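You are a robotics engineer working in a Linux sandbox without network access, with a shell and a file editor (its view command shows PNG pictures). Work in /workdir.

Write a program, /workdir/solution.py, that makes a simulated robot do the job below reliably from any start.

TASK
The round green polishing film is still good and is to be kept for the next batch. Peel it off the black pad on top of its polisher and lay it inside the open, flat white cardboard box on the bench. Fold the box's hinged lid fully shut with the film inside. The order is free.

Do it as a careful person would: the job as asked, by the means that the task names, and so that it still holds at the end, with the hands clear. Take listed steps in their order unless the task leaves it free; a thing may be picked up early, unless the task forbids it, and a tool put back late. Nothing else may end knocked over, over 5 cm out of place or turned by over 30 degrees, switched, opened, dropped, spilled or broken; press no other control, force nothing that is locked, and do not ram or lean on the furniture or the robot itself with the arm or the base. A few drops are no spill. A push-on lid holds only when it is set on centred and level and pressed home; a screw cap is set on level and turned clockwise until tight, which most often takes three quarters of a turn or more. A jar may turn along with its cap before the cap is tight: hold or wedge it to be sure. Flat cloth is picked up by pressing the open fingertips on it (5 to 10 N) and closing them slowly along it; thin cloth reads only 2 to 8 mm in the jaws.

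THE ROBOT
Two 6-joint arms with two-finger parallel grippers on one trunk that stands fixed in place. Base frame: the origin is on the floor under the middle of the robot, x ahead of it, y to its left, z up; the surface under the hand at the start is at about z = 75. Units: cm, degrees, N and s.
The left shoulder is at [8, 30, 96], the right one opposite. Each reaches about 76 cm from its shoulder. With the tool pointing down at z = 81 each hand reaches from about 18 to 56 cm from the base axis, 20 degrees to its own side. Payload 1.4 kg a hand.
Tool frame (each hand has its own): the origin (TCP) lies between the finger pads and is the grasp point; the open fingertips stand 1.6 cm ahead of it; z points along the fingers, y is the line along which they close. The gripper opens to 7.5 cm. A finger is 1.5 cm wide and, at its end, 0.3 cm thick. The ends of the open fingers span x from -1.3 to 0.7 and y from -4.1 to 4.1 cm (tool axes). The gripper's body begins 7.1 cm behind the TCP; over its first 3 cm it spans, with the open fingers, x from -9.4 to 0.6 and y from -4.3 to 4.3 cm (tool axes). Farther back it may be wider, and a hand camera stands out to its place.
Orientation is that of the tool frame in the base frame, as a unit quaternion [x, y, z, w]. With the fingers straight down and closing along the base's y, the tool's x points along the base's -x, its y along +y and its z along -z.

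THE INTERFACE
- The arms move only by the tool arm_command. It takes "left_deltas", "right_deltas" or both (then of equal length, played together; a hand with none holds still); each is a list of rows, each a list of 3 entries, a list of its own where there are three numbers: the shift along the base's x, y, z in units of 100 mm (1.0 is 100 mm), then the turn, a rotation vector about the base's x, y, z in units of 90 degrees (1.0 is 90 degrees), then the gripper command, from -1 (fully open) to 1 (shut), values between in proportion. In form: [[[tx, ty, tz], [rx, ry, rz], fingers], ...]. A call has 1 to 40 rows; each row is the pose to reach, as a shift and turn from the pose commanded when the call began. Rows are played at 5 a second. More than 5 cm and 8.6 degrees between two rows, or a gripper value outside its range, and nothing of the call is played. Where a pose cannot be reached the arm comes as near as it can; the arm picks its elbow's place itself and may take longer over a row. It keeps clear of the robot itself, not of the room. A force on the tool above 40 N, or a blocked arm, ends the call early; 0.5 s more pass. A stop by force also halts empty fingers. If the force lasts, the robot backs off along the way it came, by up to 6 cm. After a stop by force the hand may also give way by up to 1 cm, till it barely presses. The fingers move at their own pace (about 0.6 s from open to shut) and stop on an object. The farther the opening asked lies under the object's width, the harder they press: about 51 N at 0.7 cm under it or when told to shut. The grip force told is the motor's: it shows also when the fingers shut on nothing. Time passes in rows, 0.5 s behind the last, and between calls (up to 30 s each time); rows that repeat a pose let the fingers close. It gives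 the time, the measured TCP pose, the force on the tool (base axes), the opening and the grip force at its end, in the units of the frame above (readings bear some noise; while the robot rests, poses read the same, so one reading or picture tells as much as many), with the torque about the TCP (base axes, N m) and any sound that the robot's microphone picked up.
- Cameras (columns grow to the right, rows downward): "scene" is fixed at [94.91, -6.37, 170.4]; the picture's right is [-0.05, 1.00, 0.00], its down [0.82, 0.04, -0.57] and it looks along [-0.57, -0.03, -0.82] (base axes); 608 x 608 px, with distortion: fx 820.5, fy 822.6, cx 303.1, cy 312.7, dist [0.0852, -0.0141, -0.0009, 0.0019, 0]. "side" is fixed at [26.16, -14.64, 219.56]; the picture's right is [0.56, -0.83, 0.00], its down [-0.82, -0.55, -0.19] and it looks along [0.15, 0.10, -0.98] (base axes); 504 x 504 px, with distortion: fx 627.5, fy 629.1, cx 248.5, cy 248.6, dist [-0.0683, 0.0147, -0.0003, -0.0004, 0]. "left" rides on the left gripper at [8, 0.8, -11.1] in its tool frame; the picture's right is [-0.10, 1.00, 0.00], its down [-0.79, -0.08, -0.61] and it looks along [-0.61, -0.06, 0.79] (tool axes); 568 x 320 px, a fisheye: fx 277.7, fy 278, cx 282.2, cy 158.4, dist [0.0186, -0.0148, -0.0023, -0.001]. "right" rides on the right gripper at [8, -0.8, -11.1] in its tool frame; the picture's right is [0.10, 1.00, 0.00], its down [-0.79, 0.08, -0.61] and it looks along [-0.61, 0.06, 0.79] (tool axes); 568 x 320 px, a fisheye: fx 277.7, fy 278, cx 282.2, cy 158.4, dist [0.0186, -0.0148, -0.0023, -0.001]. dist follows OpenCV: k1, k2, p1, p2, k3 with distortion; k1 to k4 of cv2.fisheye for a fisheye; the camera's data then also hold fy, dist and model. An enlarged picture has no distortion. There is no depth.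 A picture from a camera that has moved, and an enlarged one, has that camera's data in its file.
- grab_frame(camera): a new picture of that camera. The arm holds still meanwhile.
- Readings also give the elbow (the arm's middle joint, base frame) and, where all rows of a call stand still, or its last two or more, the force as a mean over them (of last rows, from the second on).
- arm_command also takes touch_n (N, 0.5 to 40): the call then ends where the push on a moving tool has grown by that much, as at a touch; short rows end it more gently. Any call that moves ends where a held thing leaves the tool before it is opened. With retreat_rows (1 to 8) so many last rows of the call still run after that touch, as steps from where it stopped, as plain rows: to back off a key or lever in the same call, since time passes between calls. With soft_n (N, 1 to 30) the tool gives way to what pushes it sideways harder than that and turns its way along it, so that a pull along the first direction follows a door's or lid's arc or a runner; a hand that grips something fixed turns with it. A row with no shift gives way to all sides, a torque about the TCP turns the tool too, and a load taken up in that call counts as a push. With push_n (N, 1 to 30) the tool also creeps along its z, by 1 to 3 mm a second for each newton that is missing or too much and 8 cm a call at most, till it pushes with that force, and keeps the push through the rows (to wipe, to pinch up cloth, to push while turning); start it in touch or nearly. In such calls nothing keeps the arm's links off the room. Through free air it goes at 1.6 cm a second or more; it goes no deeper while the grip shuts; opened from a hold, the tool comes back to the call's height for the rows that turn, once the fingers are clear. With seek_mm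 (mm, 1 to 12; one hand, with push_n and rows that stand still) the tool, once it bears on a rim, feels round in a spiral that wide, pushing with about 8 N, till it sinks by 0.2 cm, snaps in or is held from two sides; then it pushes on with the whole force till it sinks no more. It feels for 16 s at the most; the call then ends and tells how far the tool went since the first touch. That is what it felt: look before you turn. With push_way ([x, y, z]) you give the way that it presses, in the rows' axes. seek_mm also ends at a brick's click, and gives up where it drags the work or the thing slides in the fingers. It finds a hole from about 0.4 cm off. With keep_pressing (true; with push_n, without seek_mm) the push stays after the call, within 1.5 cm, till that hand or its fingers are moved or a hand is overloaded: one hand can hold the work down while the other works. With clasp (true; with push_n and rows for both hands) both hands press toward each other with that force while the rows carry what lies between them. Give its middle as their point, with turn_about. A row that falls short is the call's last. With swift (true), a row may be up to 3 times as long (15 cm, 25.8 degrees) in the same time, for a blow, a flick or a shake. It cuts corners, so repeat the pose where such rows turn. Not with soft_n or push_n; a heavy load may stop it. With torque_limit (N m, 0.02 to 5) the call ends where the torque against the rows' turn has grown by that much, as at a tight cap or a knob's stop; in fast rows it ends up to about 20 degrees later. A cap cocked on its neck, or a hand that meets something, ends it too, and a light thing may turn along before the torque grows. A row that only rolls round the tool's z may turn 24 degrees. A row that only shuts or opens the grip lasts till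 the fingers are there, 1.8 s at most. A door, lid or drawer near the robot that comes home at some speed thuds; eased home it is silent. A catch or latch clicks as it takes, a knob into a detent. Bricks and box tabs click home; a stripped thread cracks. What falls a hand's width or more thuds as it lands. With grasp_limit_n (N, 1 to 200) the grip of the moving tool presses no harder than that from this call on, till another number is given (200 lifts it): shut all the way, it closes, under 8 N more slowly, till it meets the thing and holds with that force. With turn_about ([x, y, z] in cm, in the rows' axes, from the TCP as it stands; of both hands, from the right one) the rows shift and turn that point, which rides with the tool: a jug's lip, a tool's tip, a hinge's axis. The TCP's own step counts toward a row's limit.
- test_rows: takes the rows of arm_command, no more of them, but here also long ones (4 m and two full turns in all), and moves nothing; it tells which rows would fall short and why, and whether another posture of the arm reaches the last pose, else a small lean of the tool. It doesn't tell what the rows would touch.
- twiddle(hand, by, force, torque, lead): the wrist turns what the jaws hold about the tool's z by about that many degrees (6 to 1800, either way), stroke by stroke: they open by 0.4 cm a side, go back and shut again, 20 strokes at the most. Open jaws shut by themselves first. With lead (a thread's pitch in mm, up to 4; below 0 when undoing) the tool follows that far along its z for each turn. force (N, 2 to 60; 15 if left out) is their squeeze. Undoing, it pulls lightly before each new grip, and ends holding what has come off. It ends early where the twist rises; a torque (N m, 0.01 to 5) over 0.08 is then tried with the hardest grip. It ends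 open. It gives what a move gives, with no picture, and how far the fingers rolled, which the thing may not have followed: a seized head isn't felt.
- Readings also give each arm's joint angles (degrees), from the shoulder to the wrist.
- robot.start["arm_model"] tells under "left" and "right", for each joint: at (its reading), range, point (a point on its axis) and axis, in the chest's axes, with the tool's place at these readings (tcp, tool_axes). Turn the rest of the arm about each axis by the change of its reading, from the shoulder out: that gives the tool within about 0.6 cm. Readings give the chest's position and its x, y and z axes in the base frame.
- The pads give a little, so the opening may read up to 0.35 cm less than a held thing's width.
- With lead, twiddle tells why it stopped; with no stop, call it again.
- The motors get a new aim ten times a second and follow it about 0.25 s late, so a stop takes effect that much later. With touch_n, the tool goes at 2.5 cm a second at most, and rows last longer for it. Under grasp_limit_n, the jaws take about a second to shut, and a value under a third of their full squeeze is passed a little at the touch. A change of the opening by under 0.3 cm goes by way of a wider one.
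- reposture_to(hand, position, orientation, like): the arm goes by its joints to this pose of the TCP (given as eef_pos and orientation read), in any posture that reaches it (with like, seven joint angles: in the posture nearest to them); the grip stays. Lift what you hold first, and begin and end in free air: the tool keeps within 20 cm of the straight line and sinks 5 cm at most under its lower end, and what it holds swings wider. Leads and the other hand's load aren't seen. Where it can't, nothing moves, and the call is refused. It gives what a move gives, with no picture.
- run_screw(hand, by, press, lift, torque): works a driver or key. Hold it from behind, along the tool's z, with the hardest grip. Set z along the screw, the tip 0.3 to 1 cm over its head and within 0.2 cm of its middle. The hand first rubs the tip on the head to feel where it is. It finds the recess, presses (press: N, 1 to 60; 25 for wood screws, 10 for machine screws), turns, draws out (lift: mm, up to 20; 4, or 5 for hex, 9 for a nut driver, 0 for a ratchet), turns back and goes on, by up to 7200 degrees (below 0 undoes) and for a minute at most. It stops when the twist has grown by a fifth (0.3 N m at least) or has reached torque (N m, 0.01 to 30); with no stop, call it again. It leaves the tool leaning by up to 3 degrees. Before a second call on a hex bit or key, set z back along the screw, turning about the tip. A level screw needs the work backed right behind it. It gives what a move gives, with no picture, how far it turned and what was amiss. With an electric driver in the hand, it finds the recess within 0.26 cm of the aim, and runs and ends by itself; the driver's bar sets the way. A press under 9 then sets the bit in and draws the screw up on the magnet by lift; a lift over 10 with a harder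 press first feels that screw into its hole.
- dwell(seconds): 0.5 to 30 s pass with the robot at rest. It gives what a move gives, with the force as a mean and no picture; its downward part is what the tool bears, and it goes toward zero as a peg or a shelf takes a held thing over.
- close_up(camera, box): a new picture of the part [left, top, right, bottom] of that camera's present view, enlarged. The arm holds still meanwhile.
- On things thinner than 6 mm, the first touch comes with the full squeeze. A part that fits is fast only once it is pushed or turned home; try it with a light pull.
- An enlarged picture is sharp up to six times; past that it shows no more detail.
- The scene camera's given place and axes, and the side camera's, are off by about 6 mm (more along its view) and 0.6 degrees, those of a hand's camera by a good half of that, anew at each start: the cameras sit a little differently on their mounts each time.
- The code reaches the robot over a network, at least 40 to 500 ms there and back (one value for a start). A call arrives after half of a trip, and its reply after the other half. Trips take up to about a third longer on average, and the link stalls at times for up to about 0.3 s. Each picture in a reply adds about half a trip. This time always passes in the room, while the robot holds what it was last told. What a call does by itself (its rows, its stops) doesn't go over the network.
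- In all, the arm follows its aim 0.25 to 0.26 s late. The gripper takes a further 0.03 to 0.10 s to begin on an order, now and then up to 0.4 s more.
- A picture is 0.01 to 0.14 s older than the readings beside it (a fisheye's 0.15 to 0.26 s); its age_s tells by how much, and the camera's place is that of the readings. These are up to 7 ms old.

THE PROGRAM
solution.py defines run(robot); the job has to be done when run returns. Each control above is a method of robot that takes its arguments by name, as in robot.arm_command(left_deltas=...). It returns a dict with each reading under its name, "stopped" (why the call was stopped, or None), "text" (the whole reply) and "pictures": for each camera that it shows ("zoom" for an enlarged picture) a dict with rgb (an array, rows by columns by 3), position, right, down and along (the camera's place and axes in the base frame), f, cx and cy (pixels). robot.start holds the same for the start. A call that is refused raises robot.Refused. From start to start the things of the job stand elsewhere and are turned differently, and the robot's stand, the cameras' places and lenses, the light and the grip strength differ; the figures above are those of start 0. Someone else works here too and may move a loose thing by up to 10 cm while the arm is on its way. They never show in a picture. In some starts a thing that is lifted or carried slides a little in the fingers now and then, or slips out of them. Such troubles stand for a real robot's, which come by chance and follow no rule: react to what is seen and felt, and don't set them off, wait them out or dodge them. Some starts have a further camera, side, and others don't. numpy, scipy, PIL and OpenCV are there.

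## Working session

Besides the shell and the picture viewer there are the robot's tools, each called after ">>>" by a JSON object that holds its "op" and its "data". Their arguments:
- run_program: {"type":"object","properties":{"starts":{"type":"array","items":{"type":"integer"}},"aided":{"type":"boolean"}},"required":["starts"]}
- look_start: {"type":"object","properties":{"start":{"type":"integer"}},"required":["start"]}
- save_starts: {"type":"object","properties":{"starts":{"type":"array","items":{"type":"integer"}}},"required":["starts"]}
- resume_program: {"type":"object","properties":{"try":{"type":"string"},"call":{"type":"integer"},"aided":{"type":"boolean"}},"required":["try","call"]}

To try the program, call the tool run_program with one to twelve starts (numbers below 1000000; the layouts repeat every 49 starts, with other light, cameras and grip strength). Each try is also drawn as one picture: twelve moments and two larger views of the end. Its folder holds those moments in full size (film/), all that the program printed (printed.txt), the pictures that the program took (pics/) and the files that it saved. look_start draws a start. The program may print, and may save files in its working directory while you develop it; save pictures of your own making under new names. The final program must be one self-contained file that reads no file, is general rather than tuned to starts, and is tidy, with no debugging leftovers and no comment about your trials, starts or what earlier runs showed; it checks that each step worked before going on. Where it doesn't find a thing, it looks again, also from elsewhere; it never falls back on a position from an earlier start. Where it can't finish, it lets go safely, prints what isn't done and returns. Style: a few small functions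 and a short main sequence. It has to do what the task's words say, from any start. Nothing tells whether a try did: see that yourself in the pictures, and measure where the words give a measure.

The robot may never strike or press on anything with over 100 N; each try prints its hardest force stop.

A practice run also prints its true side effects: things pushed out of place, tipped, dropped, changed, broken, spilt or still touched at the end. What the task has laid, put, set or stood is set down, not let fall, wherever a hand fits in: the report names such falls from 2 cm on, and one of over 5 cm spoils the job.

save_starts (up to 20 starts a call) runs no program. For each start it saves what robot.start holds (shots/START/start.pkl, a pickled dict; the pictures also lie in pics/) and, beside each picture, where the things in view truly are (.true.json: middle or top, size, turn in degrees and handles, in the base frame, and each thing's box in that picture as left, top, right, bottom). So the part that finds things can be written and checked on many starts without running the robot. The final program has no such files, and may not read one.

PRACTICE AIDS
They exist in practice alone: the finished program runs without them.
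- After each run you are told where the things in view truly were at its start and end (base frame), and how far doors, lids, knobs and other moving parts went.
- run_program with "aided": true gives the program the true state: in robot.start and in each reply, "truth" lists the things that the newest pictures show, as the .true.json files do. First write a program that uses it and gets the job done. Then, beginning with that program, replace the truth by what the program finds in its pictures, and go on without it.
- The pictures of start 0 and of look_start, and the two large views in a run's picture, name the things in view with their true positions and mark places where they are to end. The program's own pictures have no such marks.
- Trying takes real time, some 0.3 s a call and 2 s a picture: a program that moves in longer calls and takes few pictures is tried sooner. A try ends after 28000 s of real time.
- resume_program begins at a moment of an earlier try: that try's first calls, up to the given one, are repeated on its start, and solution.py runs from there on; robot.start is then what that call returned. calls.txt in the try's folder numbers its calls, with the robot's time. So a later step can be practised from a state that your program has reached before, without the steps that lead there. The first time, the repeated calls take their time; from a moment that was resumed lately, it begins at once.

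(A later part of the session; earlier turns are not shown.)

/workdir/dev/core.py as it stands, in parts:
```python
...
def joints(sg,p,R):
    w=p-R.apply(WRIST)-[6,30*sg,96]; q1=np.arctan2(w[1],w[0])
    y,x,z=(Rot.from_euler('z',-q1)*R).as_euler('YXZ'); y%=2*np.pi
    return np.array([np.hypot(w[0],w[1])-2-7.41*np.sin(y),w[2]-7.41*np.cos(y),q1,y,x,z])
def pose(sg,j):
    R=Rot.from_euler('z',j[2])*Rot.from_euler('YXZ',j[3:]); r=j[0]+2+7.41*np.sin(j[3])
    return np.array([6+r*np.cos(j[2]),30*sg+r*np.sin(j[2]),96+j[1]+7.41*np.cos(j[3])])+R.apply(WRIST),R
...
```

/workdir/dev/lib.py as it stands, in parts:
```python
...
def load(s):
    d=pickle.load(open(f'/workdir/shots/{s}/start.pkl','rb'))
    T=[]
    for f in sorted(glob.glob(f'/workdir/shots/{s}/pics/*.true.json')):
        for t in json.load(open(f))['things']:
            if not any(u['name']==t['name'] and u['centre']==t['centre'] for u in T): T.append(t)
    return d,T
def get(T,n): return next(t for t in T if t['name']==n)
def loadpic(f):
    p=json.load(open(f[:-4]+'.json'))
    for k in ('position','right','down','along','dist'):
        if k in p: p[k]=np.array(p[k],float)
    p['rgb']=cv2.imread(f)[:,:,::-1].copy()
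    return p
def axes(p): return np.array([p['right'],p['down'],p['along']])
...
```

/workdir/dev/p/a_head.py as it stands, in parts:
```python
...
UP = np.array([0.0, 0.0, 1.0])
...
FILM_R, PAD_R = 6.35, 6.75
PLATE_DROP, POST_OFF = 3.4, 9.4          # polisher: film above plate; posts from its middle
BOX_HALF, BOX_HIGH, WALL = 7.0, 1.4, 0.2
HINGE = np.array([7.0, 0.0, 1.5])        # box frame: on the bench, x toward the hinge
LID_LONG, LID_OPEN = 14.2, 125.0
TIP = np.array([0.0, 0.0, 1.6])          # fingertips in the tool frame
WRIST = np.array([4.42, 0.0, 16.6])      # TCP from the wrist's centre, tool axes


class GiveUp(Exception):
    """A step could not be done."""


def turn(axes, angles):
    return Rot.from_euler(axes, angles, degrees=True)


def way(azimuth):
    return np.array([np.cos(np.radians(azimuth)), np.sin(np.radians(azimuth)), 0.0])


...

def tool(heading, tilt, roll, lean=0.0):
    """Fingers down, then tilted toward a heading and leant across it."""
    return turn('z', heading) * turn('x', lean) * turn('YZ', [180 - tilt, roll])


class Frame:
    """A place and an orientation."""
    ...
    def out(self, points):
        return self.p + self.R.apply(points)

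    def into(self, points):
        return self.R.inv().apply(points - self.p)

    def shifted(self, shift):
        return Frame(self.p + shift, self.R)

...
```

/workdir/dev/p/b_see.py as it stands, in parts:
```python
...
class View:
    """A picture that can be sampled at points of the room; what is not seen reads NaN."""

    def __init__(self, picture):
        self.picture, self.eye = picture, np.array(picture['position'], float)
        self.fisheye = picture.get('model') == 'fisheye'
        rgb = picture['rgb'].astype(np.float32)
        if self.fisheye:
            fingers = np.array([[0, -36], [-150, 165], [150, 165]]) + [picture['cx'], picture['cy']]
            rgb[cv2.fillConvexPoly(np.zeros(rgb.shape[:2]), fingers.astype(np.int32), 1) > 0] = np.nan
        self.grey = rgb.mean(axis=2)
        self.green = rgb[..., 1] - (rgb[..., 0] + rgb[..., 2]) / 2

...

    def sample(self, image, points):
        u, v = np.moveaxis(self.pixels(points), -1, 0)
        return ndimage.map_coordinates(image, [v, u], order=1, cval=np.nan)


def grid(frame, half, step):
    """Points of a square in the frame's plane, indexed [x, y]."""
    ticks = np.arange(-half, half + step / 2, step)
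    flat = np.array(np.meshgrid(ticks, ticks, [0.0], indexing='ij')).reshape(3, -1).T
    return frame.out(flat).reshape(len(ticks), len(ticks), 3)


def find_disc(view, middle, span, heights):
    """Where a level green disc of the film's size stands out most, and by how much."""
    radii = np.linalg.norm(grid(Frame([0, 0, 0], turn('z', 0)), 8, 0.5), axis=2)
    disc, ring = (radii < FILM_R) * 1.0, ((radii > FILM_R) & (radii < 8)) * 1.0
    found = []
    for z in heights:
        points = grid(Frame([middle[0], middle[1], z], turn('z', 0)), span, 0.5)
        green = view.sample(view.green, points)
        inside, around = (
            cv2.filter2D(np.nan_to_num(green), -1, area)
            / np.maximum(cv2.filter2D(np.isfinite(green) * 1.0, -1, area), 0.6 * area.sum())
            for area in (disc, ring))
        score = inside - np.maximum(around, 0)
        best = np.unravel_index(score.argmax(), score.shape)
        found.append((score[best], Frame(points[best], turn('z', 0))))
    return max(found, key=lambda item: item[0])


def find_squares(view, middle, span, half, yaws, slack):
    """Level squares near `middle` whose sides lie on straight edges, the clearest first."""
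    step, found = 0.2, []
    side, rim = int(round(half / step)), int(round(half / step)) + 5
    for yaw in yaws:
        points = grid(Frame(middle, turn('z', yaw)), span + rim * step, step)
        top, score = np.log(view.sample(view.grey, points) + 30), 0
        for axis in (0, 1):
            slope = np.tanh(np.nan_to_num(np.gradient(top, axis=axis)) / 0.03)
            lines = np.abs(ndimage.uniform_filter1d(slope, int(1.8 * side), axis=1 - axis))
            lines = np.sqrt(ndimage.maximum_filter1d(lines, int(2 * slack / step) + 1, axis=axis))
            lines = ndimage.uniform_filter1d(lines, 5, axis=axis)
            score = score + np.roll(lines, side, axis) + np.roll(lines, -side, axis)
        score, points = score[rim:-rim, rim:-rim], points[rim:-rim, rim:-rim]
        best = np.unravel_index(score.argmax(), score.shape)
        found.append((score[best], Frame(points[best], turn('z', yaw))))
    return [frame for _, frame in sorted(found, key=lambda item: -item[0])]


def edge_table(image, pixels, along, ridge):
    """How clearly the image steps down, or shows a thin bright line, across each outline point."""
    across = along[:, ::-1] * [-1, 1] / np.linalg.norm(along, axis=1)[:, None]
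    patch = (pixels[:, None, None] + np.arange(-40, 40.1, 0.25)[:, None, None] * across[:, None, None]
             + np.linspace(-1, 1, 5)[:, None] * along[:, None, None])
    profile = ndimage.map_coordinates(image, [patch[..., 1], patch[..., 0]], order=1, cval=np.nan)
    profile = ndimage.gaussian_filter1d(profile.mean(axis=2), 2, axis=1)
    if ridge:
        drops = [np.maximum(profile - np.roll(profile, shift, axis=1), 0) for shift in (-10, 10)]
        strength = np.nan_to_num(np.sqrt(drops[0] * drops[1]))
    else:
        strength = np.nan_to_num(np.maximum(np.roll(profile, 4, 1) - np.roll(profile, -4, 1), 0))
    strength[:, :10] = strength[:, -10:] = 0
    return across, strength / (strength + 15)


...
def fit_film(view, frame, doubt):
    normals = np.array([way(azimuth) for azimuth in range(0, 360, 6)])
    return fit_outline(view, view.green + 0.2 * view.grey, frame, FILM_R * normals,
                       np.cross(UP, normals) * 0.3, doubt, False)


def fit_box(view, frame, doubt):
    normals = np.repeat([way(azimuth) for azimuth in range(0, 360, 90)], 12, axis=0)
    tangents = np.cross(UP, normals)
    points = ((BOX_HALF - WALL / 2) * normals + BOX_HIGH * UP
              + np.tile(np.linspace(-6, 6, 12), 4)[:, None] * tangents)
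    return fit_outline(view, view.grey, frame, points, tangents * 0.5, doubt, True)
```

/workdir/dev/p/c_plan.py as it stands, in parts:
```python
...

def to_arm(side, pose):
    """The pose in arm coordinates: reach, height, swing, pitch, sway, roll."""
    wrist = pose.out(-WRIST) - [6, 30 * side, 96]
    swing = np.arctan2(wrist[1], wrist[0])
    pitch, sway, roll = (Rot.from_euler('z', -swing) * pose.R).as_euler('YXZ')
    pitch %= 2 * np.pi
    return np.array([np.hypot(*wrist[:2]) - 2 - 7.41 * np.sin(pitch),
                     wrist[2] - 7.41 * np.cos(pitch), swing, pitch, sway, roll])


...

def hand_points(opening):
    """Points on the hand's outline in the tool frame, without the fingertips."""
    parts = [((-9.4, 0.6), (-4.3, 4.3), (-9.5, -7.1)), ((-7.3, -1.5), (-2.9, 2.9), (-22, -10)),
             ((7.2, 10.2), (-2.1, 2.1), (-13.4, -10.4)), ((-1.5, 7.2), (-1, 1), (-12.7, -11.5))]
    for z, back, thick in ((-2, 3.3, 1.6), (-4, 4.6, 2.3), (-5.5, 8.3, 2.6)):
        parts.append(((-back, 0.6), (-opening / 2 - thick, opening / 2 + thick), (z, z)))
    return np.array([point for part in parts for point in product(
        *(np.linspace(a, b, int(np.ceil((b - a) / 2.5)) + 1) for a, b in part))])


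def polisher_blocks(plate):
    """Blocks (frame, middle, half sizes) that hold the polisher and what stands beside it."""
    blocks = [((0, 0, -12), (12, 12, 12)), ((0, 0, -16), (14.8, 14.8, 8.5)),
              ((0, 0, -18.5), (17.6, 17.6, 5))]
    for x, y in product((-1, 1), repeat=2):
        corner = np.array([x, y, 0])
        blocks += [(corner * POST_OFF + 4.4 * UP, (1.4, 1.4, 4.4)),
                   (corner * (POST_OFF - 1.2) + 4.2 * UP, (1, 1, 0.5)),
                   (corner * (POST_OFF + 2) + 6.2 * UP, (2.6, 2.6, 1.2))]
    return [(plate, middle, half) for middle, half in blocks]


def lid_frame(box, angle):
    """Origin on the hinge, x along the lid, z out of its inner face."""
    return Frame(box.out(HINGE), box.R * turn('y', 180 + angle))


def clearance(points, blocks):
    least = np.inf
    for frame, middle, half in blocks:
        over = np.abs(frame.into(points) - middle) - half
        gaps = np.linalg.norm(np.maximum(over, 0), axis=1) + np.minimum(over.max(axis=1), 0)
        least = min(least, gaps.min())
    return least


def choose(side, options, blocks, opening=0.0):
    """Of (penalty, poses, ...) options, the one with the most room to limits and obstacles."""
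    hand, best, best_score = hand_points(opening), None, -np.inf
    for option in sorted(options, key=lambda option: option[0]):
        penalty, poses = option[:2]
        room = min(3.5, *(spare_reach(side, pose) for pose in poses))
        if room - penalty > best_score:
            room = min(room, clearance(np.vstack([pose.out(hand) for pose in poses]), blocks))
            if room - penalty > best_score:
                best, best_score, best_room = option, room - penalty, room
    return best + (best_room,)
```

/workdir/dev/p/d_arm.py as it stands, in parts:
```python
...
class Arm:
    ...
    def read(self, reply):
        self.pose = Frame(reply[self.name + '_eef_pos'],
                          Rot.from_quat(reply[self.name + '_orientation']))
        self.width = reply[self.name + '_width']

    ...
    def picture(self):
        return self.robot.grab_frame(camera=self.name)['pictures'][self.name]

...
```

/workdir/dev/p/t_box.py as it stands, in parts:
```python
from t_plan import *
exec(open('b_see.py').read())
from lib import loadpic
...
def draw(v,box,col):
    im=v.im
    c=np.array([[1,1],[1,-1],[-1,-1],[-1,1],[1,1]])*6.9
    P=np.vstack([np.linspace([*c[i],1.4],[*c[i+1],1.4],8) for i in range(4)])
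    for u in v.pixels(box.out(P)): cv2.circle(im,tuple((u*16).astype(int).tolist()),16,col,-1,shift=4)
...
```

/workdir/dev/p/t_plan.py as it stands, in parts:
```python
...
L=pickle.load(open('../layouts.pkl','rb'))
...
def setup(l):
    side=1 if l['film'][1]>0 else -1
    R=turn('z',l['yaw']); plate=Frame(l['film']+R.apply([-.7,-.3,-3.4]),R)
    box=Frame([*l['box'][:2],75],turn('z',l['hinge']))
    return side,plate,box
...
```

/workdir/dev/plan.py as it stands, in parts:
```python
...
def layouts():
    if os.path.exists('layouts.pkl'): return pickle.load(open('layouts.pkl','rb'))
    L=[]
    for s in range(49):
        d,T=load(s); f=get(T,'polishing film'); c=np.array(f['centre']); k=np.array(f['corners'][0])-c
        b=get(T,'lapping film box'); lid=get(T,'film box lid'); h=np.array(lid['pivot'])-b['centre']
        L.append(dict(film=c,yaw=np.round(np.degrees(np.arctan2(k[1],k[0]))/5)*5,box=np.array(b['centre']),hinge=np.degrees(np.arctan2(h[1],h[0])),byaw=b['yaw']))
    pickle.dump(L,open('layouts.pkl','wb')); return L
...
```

```bash
cd /workdir/dev/p; python3 - <<'E'
s=open('b_see.py').read()
a=s.index("    def __init__(self, picture):"); b=s.index("    def sample(")
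s=s[:a]+'''    def __init__(self, picture, on_hand=False):
        self.picture, self.eye = picture, np.array(picture['position'], float)
        self.focal = np.array([picture['f'], picture.get('fy', picture['f'])])
        self.centre = np.array([picture['cx'], picture['cy']])
        rgb = picture['rgb'].astype(np.float32)
        if on_hand:
            rows, columns = np.indices(rgb.shape[:2])
            shut_fingers = (rows - self.centre[1] + 0.13 * self.focal[1]
                            > 1.34 * np.abs(columns - self.centre[0]))
            rgb[shut_fingers] = np.nan
        self.grey = rgb.mean(axis=2)
        self.green = rgb[..., 1] - (rgb[..., 0] + rgb[..., 2]) / 2

    def pixels(self, points):
        pic = self.picture
        seen = (points - self.eye) @ np.array([pic['right'], pic['down'], pic['along']]).T
        off = np.hypot(seen[..., 0], seen[..., 1]) + 1e-9
        angle, k = np.minimum(np.arctan2(off, seen[..., 2]), 1.3), pic.get('dist', [0, 0])
        if pic.get('model') == 'fisheye':
            radius = angle * np.polyval([k[3], k[2], k[1], k[0], 1], angle**2)
        else:
            radius = np.tan(angle) * np.polyval([k[1], k[0], 1], np.minimum(np.tan(angle)**2, 1))
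        return seen[..., :2] * (radius / off)[..., None] * self.focal + self.centre

'''+s[b:]
open('b_see.py','w').write(s)
E
cat > t_box2.py <<'E'
from t_box import *
ims=[];OBS={}
for s in (0,13,16,19,23,29,34,7):
    l=L[s]; side,plate,box=setup(l)
    f=sorted(x for x in glob.glob(f'/workdir/runs/013_start{s}/pics/*.png') if '000_' not in x and 'zoom' in x)
    for k in (0,2):
        v=View(loadpic(f[k]),True); v.im=v.picture['rgb'][...,::-1].copy(); t0=time.time()
        sq=find_squares(v,plate.out([-28,0,0])*[1,1,0]+76.4*UP,20,6.9,np.arange(0,90,3),0.6)
        b=Frame(sq[0].p-1.4*UP,sq[0].R); g,sup=fit_box(v,b,2)
        yawe=lambda b:round((b.yaw-box.yaw+45)%90-45,1)
        print(s,k,round(v.focal[0]),'coarse',b.p-box.p,yawe(b),'fine',g.p-box.p,yawe(g),'tilt',np.degrees(np.cross(UP,g.R.apply(UP))[:2]).round(1),sup.reshape(4,-1).mean(1),round(time.time()-t0,1))
        draw(v,g,(0,0,255)); ims.append(cv2.resize(v.im,(568,568)))
    v=View(loadpic(f[1]),True); sc,f0=find_disc(v,l["film"],15,np.arange(95,109.)); g,sup=fit_film(v,f0,2)
    print('   film',g.p-l['film'],np.degrees(np.cross(UP,g.R.apply(UP))[:2]).round(1),round(sup.mean(),2))
cv2.imwrite('../m.png',np.vstack([np.hstack(ims[i:i+4]) for i in range(0,len(ims),4)]))
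E
python3 t_box2.py
```

```text
0 0 233 coarse [-2.74 -2.29  0.  ] -1.3 fine [-2.36 -1.87 -1.96] -0.3 tilt [-3.1  1.4] [0.   0.69 0.81 0.71] 0.8
0 2 338 coarse [-2.04 -2.56  0.  ] 1.7 fine [-0.35 -1.42 -2.42] -0.3 tilt [-4.4  5.2] [0.62 0.77 0.76 0.77] 0.7
   film [ 0.16 -0.82 -5.19] [-2.5  5.9] 0.76
13 0 357 coarse [-0.76  1.2   0.  ] 3.5 fine [-0.85  0.56 -0.6 ] 3.4 tilt [2.9 1.1] [0.76 0.04 0.65 0.74] 0.8
13 2 377 coarse [0.86 1.52 0.  ] 3.5 fine [-0.1   0.76 -0.82] 2.8 tilt [1.3 2.5] [0.76 0.58 0.6  0.62] 0.9
   film [ 0.76  0.54 -2.71] [-1.2  3.7] 0.73
16 0 526 coarse [ 0.32 -0.15  0.  ] 0.2 fine [ 0.54 -0.55  0.21] 2.1 tilt [-1.3 -1.1] [0.84 0.75 0.61 0.66] 0.7
16 2 344 coarse [-0.68 -0.12  0.  ] 0.2 fine [-0.24 -0.35 -0.11] 1.9 tilt [-2.2 -0.3] [0.84 0.8  0.4  0.74] 0.7
   film [-0.04  0.47  0.14] [-2.4 -0.8] 0.78
19 0 601 coarse [ 0.62 -0.05  0.  ] -0.9 fine [0.81 0.72 0.03] -0.1 tilt [ 0.1 -1.5] [0.37 0.29 0.66 0.75] 1.0
19 2 344 coarse [0.91 0.61 0.  ] -0.9 fine [0.38 0.81 0.13] -0.2 tilt [ 0.6 -1.4] [0.61 0.32 0.73 0.8 ] 0.8
   film [0.63 0.05 0.5 ] [-0.5 -0.8] 0.7
23 0 481 coarse [ 1.8  -0.88  0.  ] -0.8 fine [ 1.81 -0.74  1.38] -0.7 tilt [ 0.4 -4.2] [0.77 0.76 0.75 0.56] 0.7
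23 2 342 coarse [ 1.   -2.54  0.  ] -0.8 fine [ 0.43 -1.65  2.2 ] -0.4 tilt [-1.3 -4.4] [0.8  0.74 0.31 0.67] 0.8
   film [0.06 0.3  3.41] [-0.3 -4.2] 0.69
29 0 360 coarse [-0.4  0.4  0. ] 0.0 fine [-0.57  0.14  0.1 ] 0.0 tilt [0.8 1.4] [0.69 0.6  0.78 0.02] 1.1
29 2 344 coarse [-0.8 -1.   0. ] 0.0 fine [-0.18 -0.7  -0.22] -0.7 tilt [0.4 1.3] [0.21 0.57 0.74 0.49] 1.0
   film [ 0.39 -0.23 -1.06] [1.  1.8] 0.72
34 0 391 coarse [ 1.2 -1.4  0. ] 0.0 fine [ 1.06 -0.8  -0.51] -0.5 tilt [-3.2 -0.5] [0.78 0.56 0.79 0.79] 0.9
34 2 337 coarse [ 0.2 -0.6  0. ] 0.0 fine [0.82 0.06 0.19] -0.8 tilt [-1.9 -1.8] [0.73 0.57 0.8  0.78] 0.8
   film [ 0.9  -0.8  -0.04] [-1.1 -0.3] 0.73
7 0 208 coarse [-0.9 -0.3  0. ] -1.6 fine [-0.45 -0.66  0.92] -2.2 tilt [-2.  -0.4] [0.47 0.8  0.81 0.  ] 1.0
7 2 335 coarse [-0.3  0.3  0. ] -1.6 fine [-0.61 -0.38  0.46] -2.1 tilt [-2.3  1.5] [0.78 0.78 0.7  0.35] 0.9
   film [-0.25 -0.24  1.1 ] [-2.  -0.2] 0.78
```

View /workdir/dev/m.png

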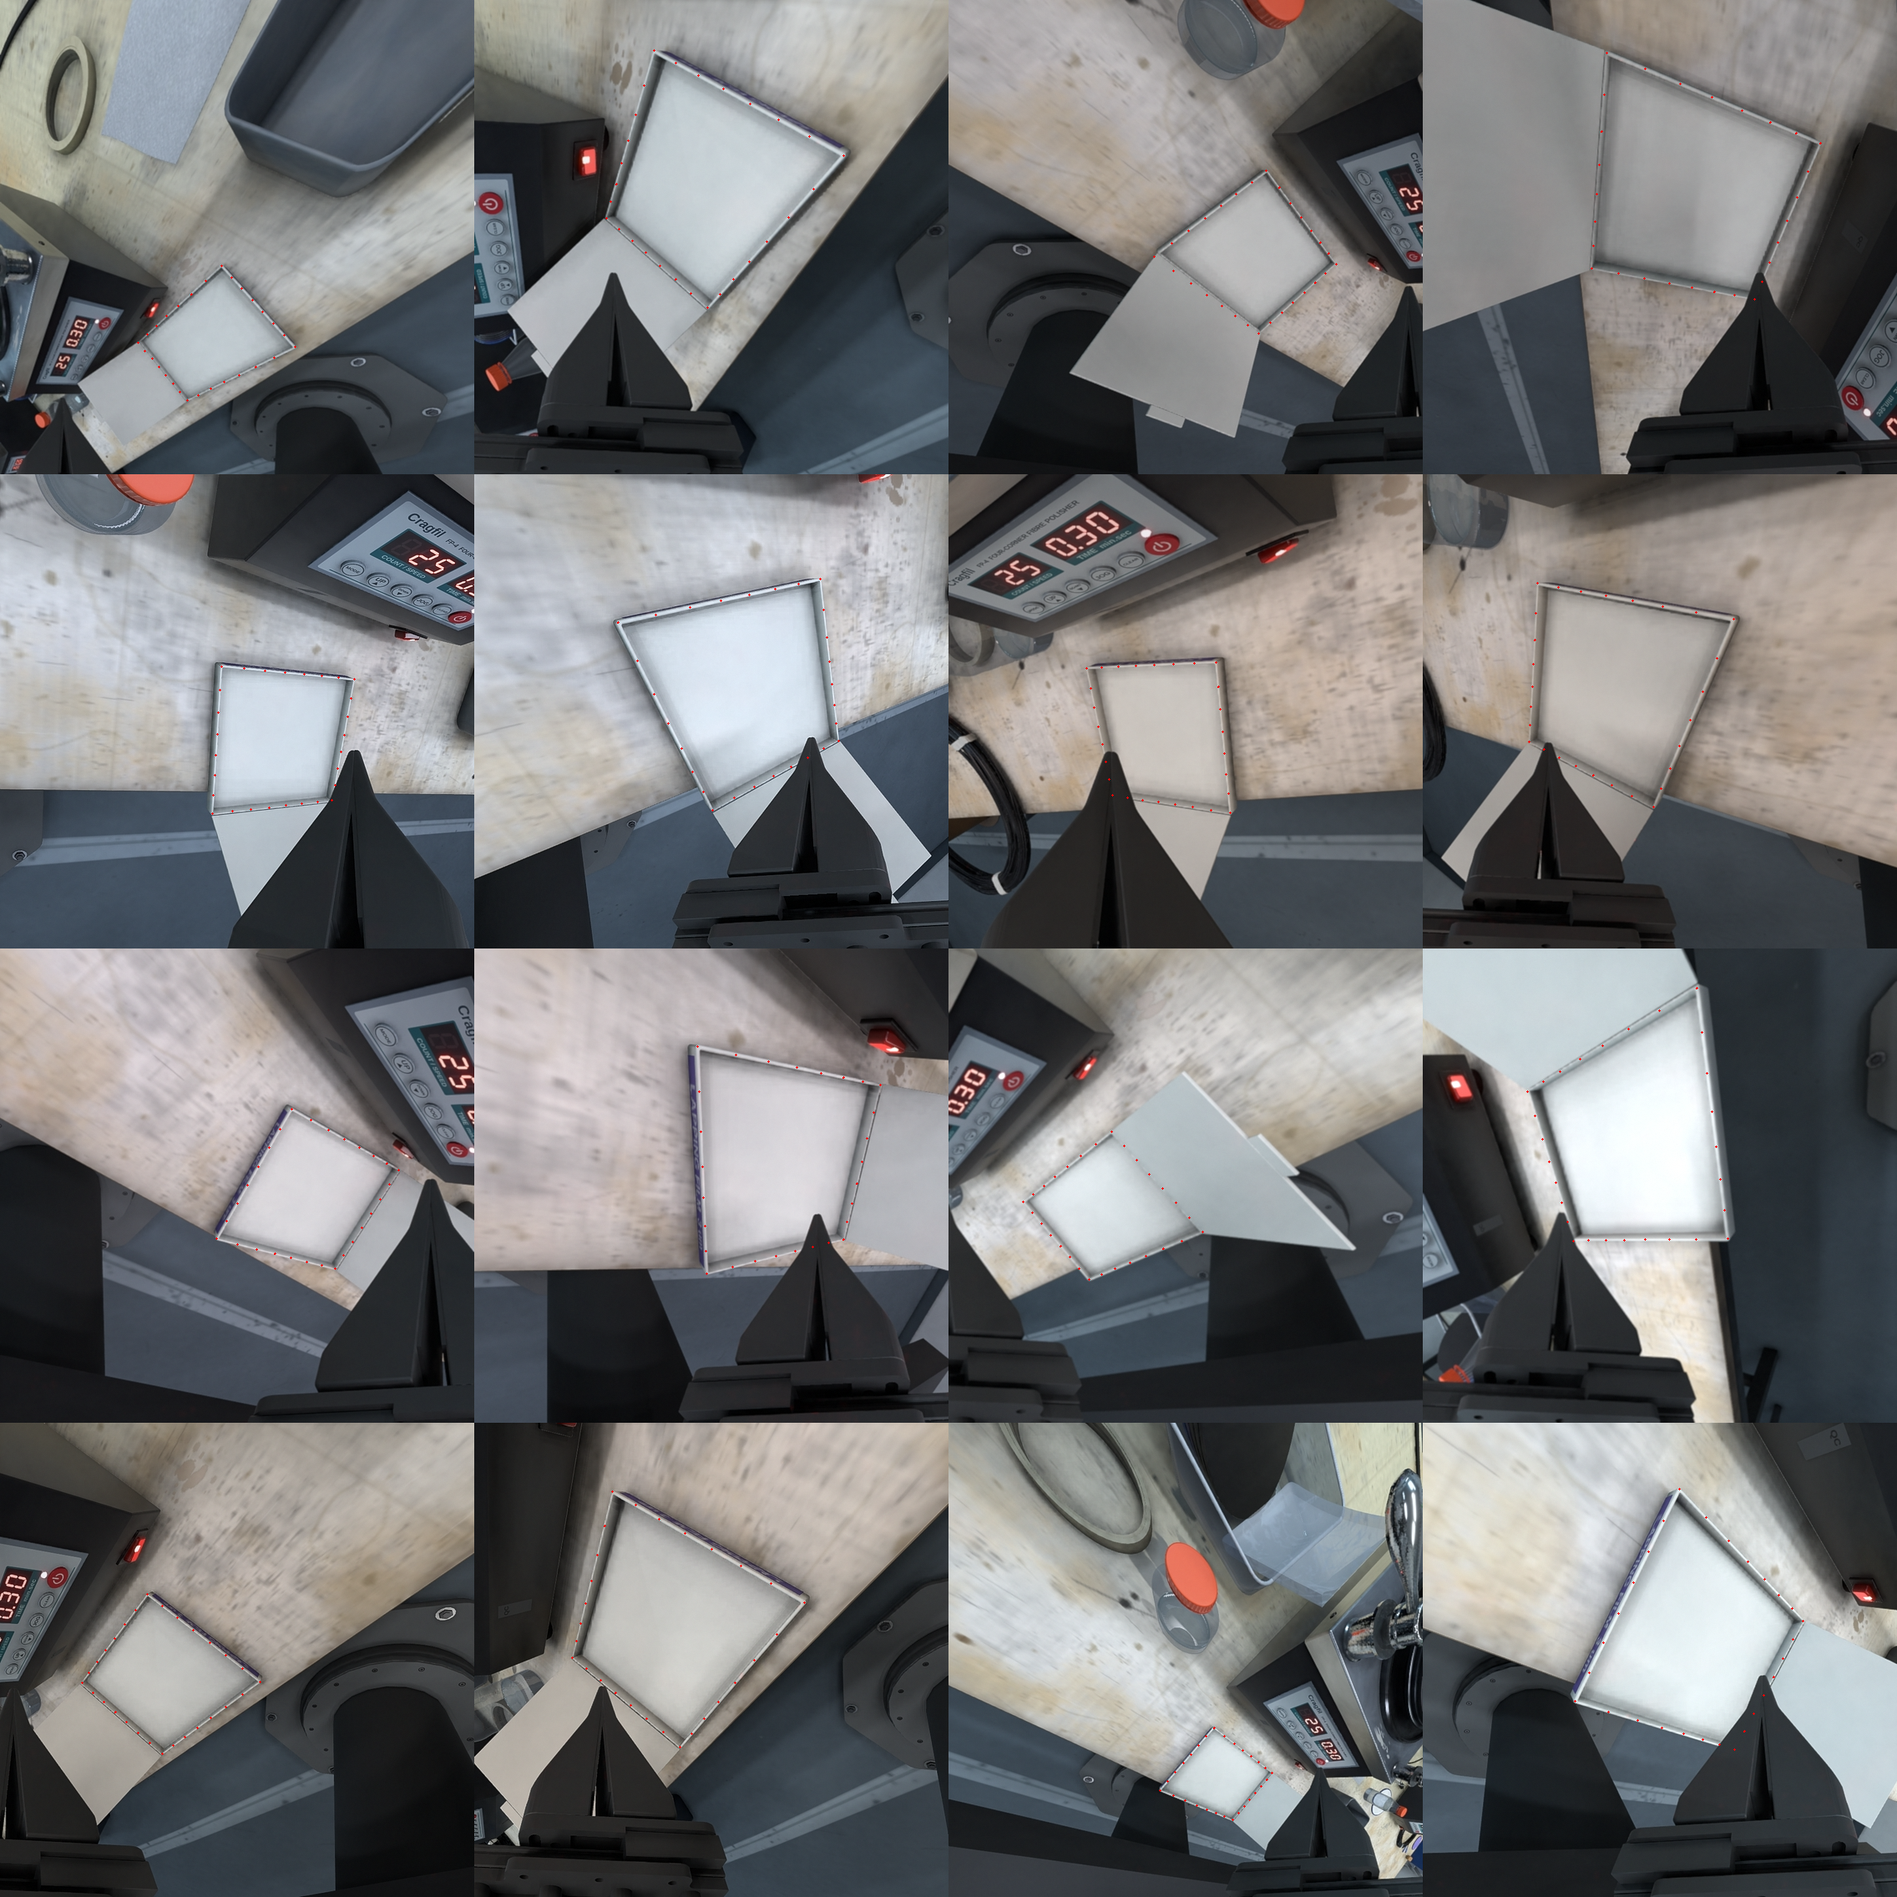

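```bash
cd /workdir/dev/p; cat > t_prof.py <<'E'
from t_box import *
rows=[]
for s in (0,16,34,23):
    l=L[s]; side,plate,box=setup(l)
    f=sorted(x for x in glob.glob(f'/workdir/runs/013_start{s}/pics/*.png') if '000_' not in x and 'zoom' in x)
    v=View(loadpic(f[2]),True)
    sq=find_squares(v,box.p+1.4*UP,5,6.9,box.yaw+np.arange(-6,7,3),0.6)
    g,sup=fit_box(v,Frame(sq[0].p-1.4*UP,sq[0].R),2)
    print(s,'eye',g.into(v.eye))
    for a in (0,90,180,270):
        n=way(a);t=way(a+90); r=np.arange(6.5,7.31,.05)
        P=r[:,None,None]*n+np.linspace(-5,5,30)[:,None]*t+1.4*UP
        print(a,np.nanmean(v.sample(v.grey,g.out(P.reshape(-1,3)).reshape(P.shape)),1).round().astype(int))
print(r)
E
python3 t_prof.py
```

```text
0 eye [-10.84   8.68  21.48]
0 [137 140 143 145 147 149 153 160 168 172 164 145 128 127 142 160 170]
90 [171 169 169 169 171 172 177 194 203 188 148 101  74  68  67  67  70]
180 [168 164 161 156 152 150 162 198 209 191 151 107  86  90  79  94 107]
270 [100 105 111 117 124 134 149 168 178 171 149 127 112 103 101 100 100]
16 eye [-8.35 -9.01 21.34]
0 [140 143 146 148 154 154 153 156 173 183 166 118  95 122 165 184 188]
90 [151 155 160 162 164 169 188 215 227 215 197 188 190 193 194 195 196]
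180 [177 174 164 139 131 130 169 224 230 207 139  76 139 156 156 161 164]
270 [171 167 164 166 167 166 171 203 218 202 164 122  91  99 104 105 110]
34 eye [-11.07   7.18  20.23]
0 [133 136 139 141 142 143 145 151 166 178 170 134  98  91 121 155 169]
90 [151 152 152 155 161 157 155 182 194 180 122  74  77  79  81  87  94]
180 [157 154 152 149 145 143 149 193 201 181 143 101  77  86  80  66 103]
270 [ 95 101 107 112 114 119 135 160 177 170 148 134 134 137 138 139 141]
23 eye [-12.63   6.33  18.56]
0 [145 147 148 150 152 154 157 164 172 175 169 148 122 111 119 137 158]
90 [155 146 138 135 126 113 143 193 208 192 151 126 127 131 134 137 139]
180 [173 171 168 166 165 163 171 195 202 184 159 125  88  89  88  83  74]
270 [149 152 155 157 159 164 175 190 201 195 175 158 149 145 145 144 143]
[6.5  6.55 6.6  6.65 6.7  6.75 6.8  6.85 6.9  6.95 7.   7.05 7.1  7.15 7.2  7.25 7.3 ]
```

```bash
cd /workdir/dev/p; sed -i 's/for shift in (-10, 10)\]/for shift in (-12, 12)]/; s/strength\[:, :10\] = strength\[:, -10:\] = 0/strength[:, :12] = strength[:, -12:] = 0/' b_see.py; cat > t_cal.py <<'E'
from t_box import *
def tcp(pic,side):
    cam=np.array([[-0.10*side,1,0],[-.79,-.08*side,-.61],[-.61,-.06*side,.79]])
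    R=Rot.align_vectors(np.array([pic['right'],pic['down'],pic['along']]),cam)[0]
    return Frame(pic['position']-R.apply([8,.8*side,-11.1]),R)
def twists(side,P):
    q=to_arm(side,P); u=way(np.degrees(q[2])); n=np.cross(UP,u); b=np.array([6,30*side,96.]); sh=b+2*u
    D=np.hypot(q[0],q[1]); bend=np.arccos(np.clip((D*D-26.4**2-25.22**2)/(2*26.4*25.22),-1,1)); rise=np.arctan2(q[1],q[0])+np.arctan2(25.22*np.sin(bend),26.4+25.22*np.cos(bend))
    el=sh+26.4*(np.cos(rise)*u+np.sin(rise)*UP); j4=sh+q[0]*u+q[1]*UP; w=P.out(-WRIST); z=P.R.apply(UP)
    a5=np.cos(q[3])*u-np.sin(q[3])*UP
    return [(UP,b),(n,sh),(n,el),(n,j4),(a5,w),(z,w)]
for s in (0,13,16,19,23,29,34,7):
    l=L[s]; side,plate,box=setup(l)
    f=sorted(x for x in glob.glob(f'/workdir/runs/013_start{s}/pics/*.png') if '000_' not in x and 'zoom' in x)
    A=[];B=[];lev=[]
    for k in (0,1,2):
        v=View(loadpic(f[k]),True); P=tcp(v.picture,side)
        if k==1:
            sc,f0=find_disc(v,l["film"],15,np.arange(95,109.)); g,sup=fit_film(v,f0,2); X=Frame(l['film'],g.R); w=[1,1,1,.3,.3,0]
            rv=np.cross(UP,g.R.apply(UP))
        else:
            sq=find_squares(v,box.p+1.4*UP,5,6.9,box.yaw+np.arange(-6,7,3),0.6)
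            g,sup=fit_box(v,Frame(sq[0].p-1.4*UP,sq[0].R),2); X=box; w=[1,1,1,.3,.3,.3] if k else [.5,.5,.5,.05,.05,.3]
            rv=(g.R*box.R.inv()).as_rotvec()
        J=np.array([np.r_[-np.cross(a,X.p-p)*np.pi/180,-a] for a,p in twists(side,P)]).T
        A.append(J*np.array(w)[:,None]); B.append(np.r_[g.p-X.p,np.degrees(rv)]*w)
        Rc=Rot.align_vectors([UP],[g.R.apply(UP)])[0]
        lev.append([piv+Rc.apply(g.p-piv)-X.p for piv in (P.p,twists(side,P)[3][1])])
    A=np.vstack(A);B=np.concatenate(B); d=np.linalg.lstsq(np.r_[A,np.eye(6)*.05],np.r_[B,np.zeros(6)],rcond=None)[0]
    print(s,'offsets',d.round(1),'res',(A@d-B).round(1))
    print('    level@tcp',lev[1][0].round(1),lev[2][0].round(1),'@J4',lev[1][1].round(1),lev[2][1].round(1))
E
python3 t_cal.py
```

```text
0 offsets [ 0.7 -5.7  4.8 -5.5 -0.2  0.2] res [ 0.1 -0.1 -0.1 -0.   0.2 -0.1  0.2 -0.1  0.1 -0.2 -0.   0.  -0.3  0.2  0.1  0.1 -0.  -0. ]
    level@tcp [ 1.8 -0.1 -3.2] [ 0.9 -0.4 -2.2] @J4 [ 2.9  0.3 -0.8] [ 2.6  1.1 -0.8]
13 offsets [-0.8 -3.9  4.2 -3.3  0.2  2.7] res [ 0.1 -0.2 -0.1 -0.2  0.1 -0.1 -0.1  0.1  0.3  0.1 -0.   0.  -0.3  0.  -0.2  0.2  0.   0.2]
    level@tcp [ 1.7  0.8 -1.7] [ 0.4  0.5 -0.9] @J4 [ 2.4  1.1 -0.5] [ 1.3  0.2 -0.9]
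16 offsets [ 0.1  0.5 -1.3  1.6  0.6  2.6] res [ 0.1  0.1  0.  -0.   0.1 -0.   0.1 -0.3  0.   0.1  0.   0.   0.1  0.4  0.1 -0.   0.2  0.1]
    level@tcp [-0.2  1.  -0.1] [-0.3 -0.  -0.1] @J4 [-0.4  1.5 -0.4] [-0.5  0.4 -0.4]
19 offsets [-0.7 -0.6  0.3  1.3 -1.  -0.2] res [ 0.1 -0.2  0.2 -0.   0.   0.  -0.   0.3  0.   0.1 -0.1  0.   0.  -0.2 -0.1 -0.1  0.1  0.1]
    level@tcp [0.5 0.2 0.3] [0.1 0.7 0. ] @J4 [ 0.3  0.3 -0. ] [-0.4  0.6 -0.4]
23 offsets [ 1.6  2.5 -0.7  1.7  2.4 -0.7] res [-0.   0.2  0.2 -0.  -0.   0.1 -0.1 -0.6  0.  -0.   0.1  0.   0.4  0.6  0.  -0.   0.1 -0. ]
    level@tcp [-0.6  0.3  2.2] [-0.3 -1.4  2. ] @J4 [-1.5  0.4  0.7] [-1.7 -1.   0.9]
29 offsets [ 1.  -1.1  1.4 -1.6  1.3 -0.4] res [-0.  -0.1 -0.  -0.   0.  -0.2 -0.2 -0.   0.1 -0.3 -0.1  0.   0.   0.2 -0.2 -0.1  0.1 -0.2]
    level@tcp [ 0.8 -0.5 -0.7] [ 0.1 -0.7 -0.2] @J4 [ 1.1 -0.7 -0.1] [ 0.6 -0.6  0. ]
34 offsets [-0.7 -1.8  1.9 -0.3 -2.8  0.2] res [ 0.1 -0.1  0.1  0.1 -0.  -0.1 -0.1  0.1  0.  -0.1 -0.   0.   0.1 -0.1 -0.   0.1  0.1  0. ]
    level@tcp [ 0.8 -0.6 -0. ] [0.4 0.4 0.1] @J4 [ 0.8 -0.4 -0.1] [-0.2  1.1 -0.3]
7 offsets [-2.1  2.5 -1.6  0.8 -4.4 -1.7] res [-0.   0.   0.  -0.  -0.   0.2 -0.2 -0.1 -0.   0.2 -0.2  0.   0.2 -0.1 -0.1 -0.1  0.1 -0. ]
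    level@tcp [-0.3  0.1  0.8] [-0.4  0.   0.4] @J4 [-0.3  0.5  0.5] [-0.1  0.7  0.3]
```

```bash
cd /workdir/dev/p
python3 - <<'E'
s=open('a_head.py').read()
s=s.replace('''    def shifted(self, shift):''','''    def carry(self, other):
        return Frame(self.out(other.p), self.R * other.R)

    def inverse(self):
        return Frame(self.into(np.zeros(3)), self.R.inv())

    def shifted(self, shift):''')
s=s.replace('''def tool(heading, tilt, roll, lean=0.0):
    """Fingers down, then tilted toward a heading and leant across it."""
    return turn('z', heading) * turn('x', lean) * turn('YZ', [180 - tilt, roll])
''','''def tool(heading, tilt, roll):
    """Fingers down, then tilted toward a heading and rolled about their own axis."""
    return turn('ZYZ', [heading, 180 - tilt, roll])
''')
s=s.replace('''PLATE_DROP, POST_OFF = 3.4, 9.4          # polisher: film above plate; posts from its middle
''','''PLATE = np.array([-0.7, -0.3, -3.4])     # middle of the polisher's top plate from its pad
PLATE_HALF, POST_OFF = 11.9, 9.4
''')
s=s.replace('''BOX_HALF, BOX_HIGH, WALL = 7.0, 1.4, 0.2''','''RIM_HALF, RIM_HIGH, FLOOR = 6.9, 1.4, 0.4''')
s=s.replace('''class GiveUp''','''UPPER_ARM, FOREARM, WRIST_LINK = 26.4, 25.22, 7.41


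class GiveUp''').replace("tool axes\n\n\nUPPER","tool axes\nUPPER")
s+='''

def level(p, yaw=0.0):
    return Frame(p, turn('z', yaw))
'''
open('a_head.py','w').write(s)

s=open('c_plan.py').read()
a=s.index('def to_arm'); b=s.index('def hand_points')
s=s[:a]+'''def joints(side, pose):
    """Swing, shoulder, elbow, wrist, sway and roll (radians) that put the tool at a pose."""
    wrist = pose.out(-WRIST) - [6, 30 * side, 96]
    swing = np.arctan2(wrist[1], wrist[0])
    pitch, sway, roll = (Rot.from_euler('z', -swing) * pose.R).as_euler('YXZ')
    pitch %= 2 * np.pi
    out = np.hypot(*wrist[:2]) - 2 - WRIST_LINK * np.sin(pitch)
    high = wrist[2] - WRIST_LINK * np.cos(pitch)
    elbow = np.arccos(np.clip((out**2 + high**2 - UPPER_ARM**2 - FOREARM**2)
                              / (2 * UPPER_ARM * FOREARM), -1, 1))
    shoulder = np.arctan2(high, out) + np.angle(UPPER_ARM + FOREARM * np.exp(1j * elbow))
    return np.array([swing, shoulder, elbow, pitch + shoulder - elbow, sway, roll])


def tool_pose(side, q):
    pitch = q[3] - q[1] + q[2]
    wrist = (2 + UPPER_ARM * np.exp(1j * q[1]) + FOREARM * np.exp(1j * (q[1] - q[2]))
             + WRIST_LINK * 1j * np.exp(-1j * pitch))
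    R = Rot.from_euler('z', q[0]) * Rot.from_euler('YXZ', [pitch, q[4], q[5]])
    return Frame([6, 30 * side, 96 + wrist.imag] + wrist.real * way(np.degrees(q[0]))
                 + R.apply(WRIST), R)


def spare_reach(q):
    """Distance to the nearest joint limit, in cm (4 degrees count as 1 cm)."""
    elbow, wrist, sway, roll = np.degrees(q[2:])
    angle = min(160 - elbow, 88 - abs(wrist - 103.8), 88 - abs(sway), 118 - abs(roll))
    return min(angle / 4, 1.5 * (UPPER_ARM + FOREARM) * (1 - np.cos(max(q[2], 0) / 2)))


'''+s[b:]
a=s.index('def polisher_blocks'); b=s.index('def lid_frame')
s=s[:a]+'''def polisher_blocks(pad):
    """Blocks (frame, middle, half sizes) round the polisher, its posts and what stands beside it."""
    blocks = [((0, 0, -12), (12, 12, 12)), ((0, 0, -16), (14.8, 12, 8.5)),
              ((0, 0, -18.5), (17.6, 12, 5)), ((0, 0, -15.5), (17.5, 40, 8)),
              ((0, 0, -24), (80, 80, 1))]
    for x, y in product((-1, 1), repeat=2):
        corner = np.array([x, y, 0])
        blocks += [(corner * POST_OFF + 4.4 * UP, (1.4, 1.4, 4.4)),
                   (corner * (POST_OFF - 1.2) + 4.2 * UP, (1, 1, 0.5)),
                   (corner * (POST_OFF + 2) + 6.2 * UP, (2.6, 2.6, 1.2))]
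    return [(pad, PLATE + middle, half) for middle, half in blocks]


'''+s[b:]
s=s.replace('''def clearance(''','''def lid_block(box):
    return lid_frame(box, LID_OPEN), (7.6, 0, 0), (7.6, 7, 0.1)


def clearance(''')
a=s.index('def choose')
s=s[:a]+'''def choose(arm, options, blocks, opening=0.0):
    """Of (penalty, poses) options, the poses that best keep off joint limits and blocks."""
    hand, best = hand_points(opening), (-np.inf, 0, None)
    for penalty, poses in sorted(options, key=lambda option: option[0]):
        room = min(3.5, *(spare_reach(joints(arm.side, pose) - arm.offsets) for pose in poses))
        if room - penalty > best[0]:
            room = min(room, clearance(np.vstack([pose.out(hand) for pose in poses]), blocks))
            if room - penalty > best[0]:
                best = room - penalty, room, poses
    if best[1] <= 0:
        raise GiveUp('there is no room for the hand')
    return best[2]
'''
open('c_plan.py','w').write(s)

s=open('b_see.py').read()
s=s.replace('''    def __init__(self, picture, on_hand=False):
        self.picture, self.eye = picture, np.array(picture['position'], float)
''','''    def __init__(self, picture, hand_error=None):
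        self.picture, self.eye = picture, np.array(picture['position'], float)
        self.axes = np.array([picture['right'], picture['down'], picture['along']])
''').replace('''        if on_hand:
''','''        if hand_error:
            self.eye, self.axes = hand_error.out(self.eye), hand_error.R.apply(self.axes)
''').replace("np.array([pic['right'], pic['down'], pic['along']]).T","self.axes.T")
s=s.replace("Frame([0, 0, 0], turn('z', 0))","level([0, 0, 0])").replace("Frame([middle[0], middle[1], z], turn('z', 0))","level([middle[0], middle[1], z])").replace("Frame(points[best], turn('z', 0))","level(points[best])").replace("Frame(middle, turn('z', yaw))","level(middle, yaw)").replace("Frame(points[best], turn('z', yaw))","level(points[best], yaw)")
s=s.replace("""    points = ((BOX_HALF - WALL / 2) * normals + BOX_HIGH * UP
              + np.tile(np.linspace(-6, 6, 12), 4)[:, None] * tangents)""","""    points = RIM_HALF * normals + RIM_HIGH * UP + np.tile(np.linspace(-6, 6, 12), 4)[:, None] * tangents""")
s+='''

def lid_likeness(view, box, angle):
    """Share of the lid's lower half that looks like plain card, if it stands at this angle."""
    lid = lid_frame(box, angle)
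    points = grid(Frame(lid.out([5, 0, 0]), lid.R), 4, 0.5)
    soft = cv2.GaussianBlur(view.grey, (0, 0), 1.2)
    rough = np.sqrt(cv2.blur((soft - cv2.blur(soft, (9, 9)))**2, (5, 5)))
    return view.sample(view.grey, points), view.sample(rough, points)
'''
open('b_see.py','w').write(s)
E
cat > t_lid.py <<'E'
import sys,time,glob,pickle; sys.path.insert(0,'..')
for f in ('a_head','b_see','c_plan'): exec(open(f+'.py').read())
from lib import loadpic
np.set_printoptions(precision=2,suppress=True,linewidth=200)
L=pickle.load(open('../layouts.pkl','rb')); I=level([0,0,0])
P=Frame([50,-10,90],tool(20,50,-90)); q=joints(-1,P); Q=tool_pose(-1,q); print(Q.p,(Q.R*P.R.inv()).magnitude())
for s in (0,13,16,19,23,29,34,7):
    l=L[s]; box=level([*l['box'][:2],75],l['hinge'])
    f=sorted(x for x in glob.glob(f'/workdir/runs/013_start{s}/pics/*.png') if '000_' not in x and 'zoom' in x)
    v=View(loadpic(f[0]),I)
    sq=find_squares(v,box.p+1.4*UP,5,6.9,box.yaw+np.arange(-6,7,3),0.6)
    g,sup=fit_box(v,Frame(sq[0].p-1.4*UP,sq[0].R),2)
    def rough(im,k): 
        soft=cv2.GaussianBlur(im,(0,0),1.2); return np.sqrt(cv2.GaussianBlur((soft-cv2.GaussianBlur(soft,(0,0),k))**2,(0,0),2))
    R=rough(v.grey,3); o=[]
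    for k in range(4):
        b=Frame(g.p,g.R*turn('z',90*k)); lid=lid_frame(b,123); pts=grid(Frame(lid.out([6,0,0]),lid.R),4.5,.5)
        G,r=v.sample(v.grey,pts),v.sample(R,pts); m=np.isfinite(r)
        o.append('vis%.1f g%s r%s'%(m.mean(),np.percentile(G[m],[20,80]).round() if m.any() else '',np.percentile(r[m],[20,50,80]).round(2) if m.any() else ''))
    pts=grid(g.shifted(.3*UP),4,.5); print(s,'floor',np.nanmedian(v.sample(v.grey,pts)).round(),np.nanmedian(v.sample(R,pts)).round(2),' | '.join(o))
E
python3 t_lid.py
```

```text
[ 50. -10.  90.] 3.4219371797089426e-16
0 floor 198.0 0.35 vis1.0 g[175. 178.] r[0.21 0.28 0.4 ] | vis1.0 g[ 45. 120.] r[1.   3.16 7.42] | vis1.0 g[153. 182.] r[1.14 1.85 2.55] | vis1.0 g[ 33. 113.] r[1.73 3.   6.53]
13 floor 186.0 0.25 vis1.0 g[144. 155.] r[0.18 0.23 0.29] | vis0.6 g[153. 173.] r[2.02 2.85 3.74] | vis1.0 g[ 40. 101.] r[1.32 2.89 5.79] | vis1.0 g[141. 165.] r[1.2  1.88 2.88]
16 floor 221.0 0.28 vis0.1 g[190. 193.] r[0.21 0.27 0.31] | vis0.4 g[186. 204.] r[2.23 3.29 4.47] | vis1.0 g[156. 197.] r[1.69 2.47 4.37] | vis1.0 g[ 83. 182.] r[1.29 2.67 7.9 ]
19 floor 196.0 0.24 vis0.0 g r | vis1.0 g[ 72. 126.] r[ 3.27  8.26 12.17] | vis1.0 g[100. 156.] r[1.52 2.37 4.54] | vis0.8 g[169. 189.] r[1.29 2.09 3.99]
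23 floor 216.0 0.27 vis0.0 g r | vis1.0 g[ 51. 134.] r[1.88 3.37 7.99] | vis1.0 g[ 83. 162.] r[ 2.42  4.31 14.05] | vis0.6 g[ 80. 114.] r[0.34 0.66 6.48]
29 floor 226.0 0.32 vis1.0 g[175. 190.] r[0.22 0.29 0.39] | vis1.0 g[119. 212.] r[1.9  2.79 4.11] | vis0.3 g[179. 208.] r[1.87 2.59 5.1 ] | vis1.0 g[71. 93.] r[0.32 0.75 3.97]
34 floor 192.0 0.31 vis0.4 g[161. 170.] r[0.2  0.28 0.39] | vis1.0 g[60. 69.] r[0.27 0.43 5.92] | vis1.0 g[114. 164.] r[1.69 2.74 5.46] | vis1.0 g[ 44. 105.] r[1.41 2.9  5.54]
7 floor 222.0 0.41 vis0.2 g[190. 195.] r[0.58 1.03 2.23] | vis1.0 g[ 82. 204.] r[3.3  4.43 5.94] | vis1.0 g[153. 199.] r[2.13 2.99 6.14] | vis1.0 g[28. 80.] r[0.69 3.12 6.61]
```

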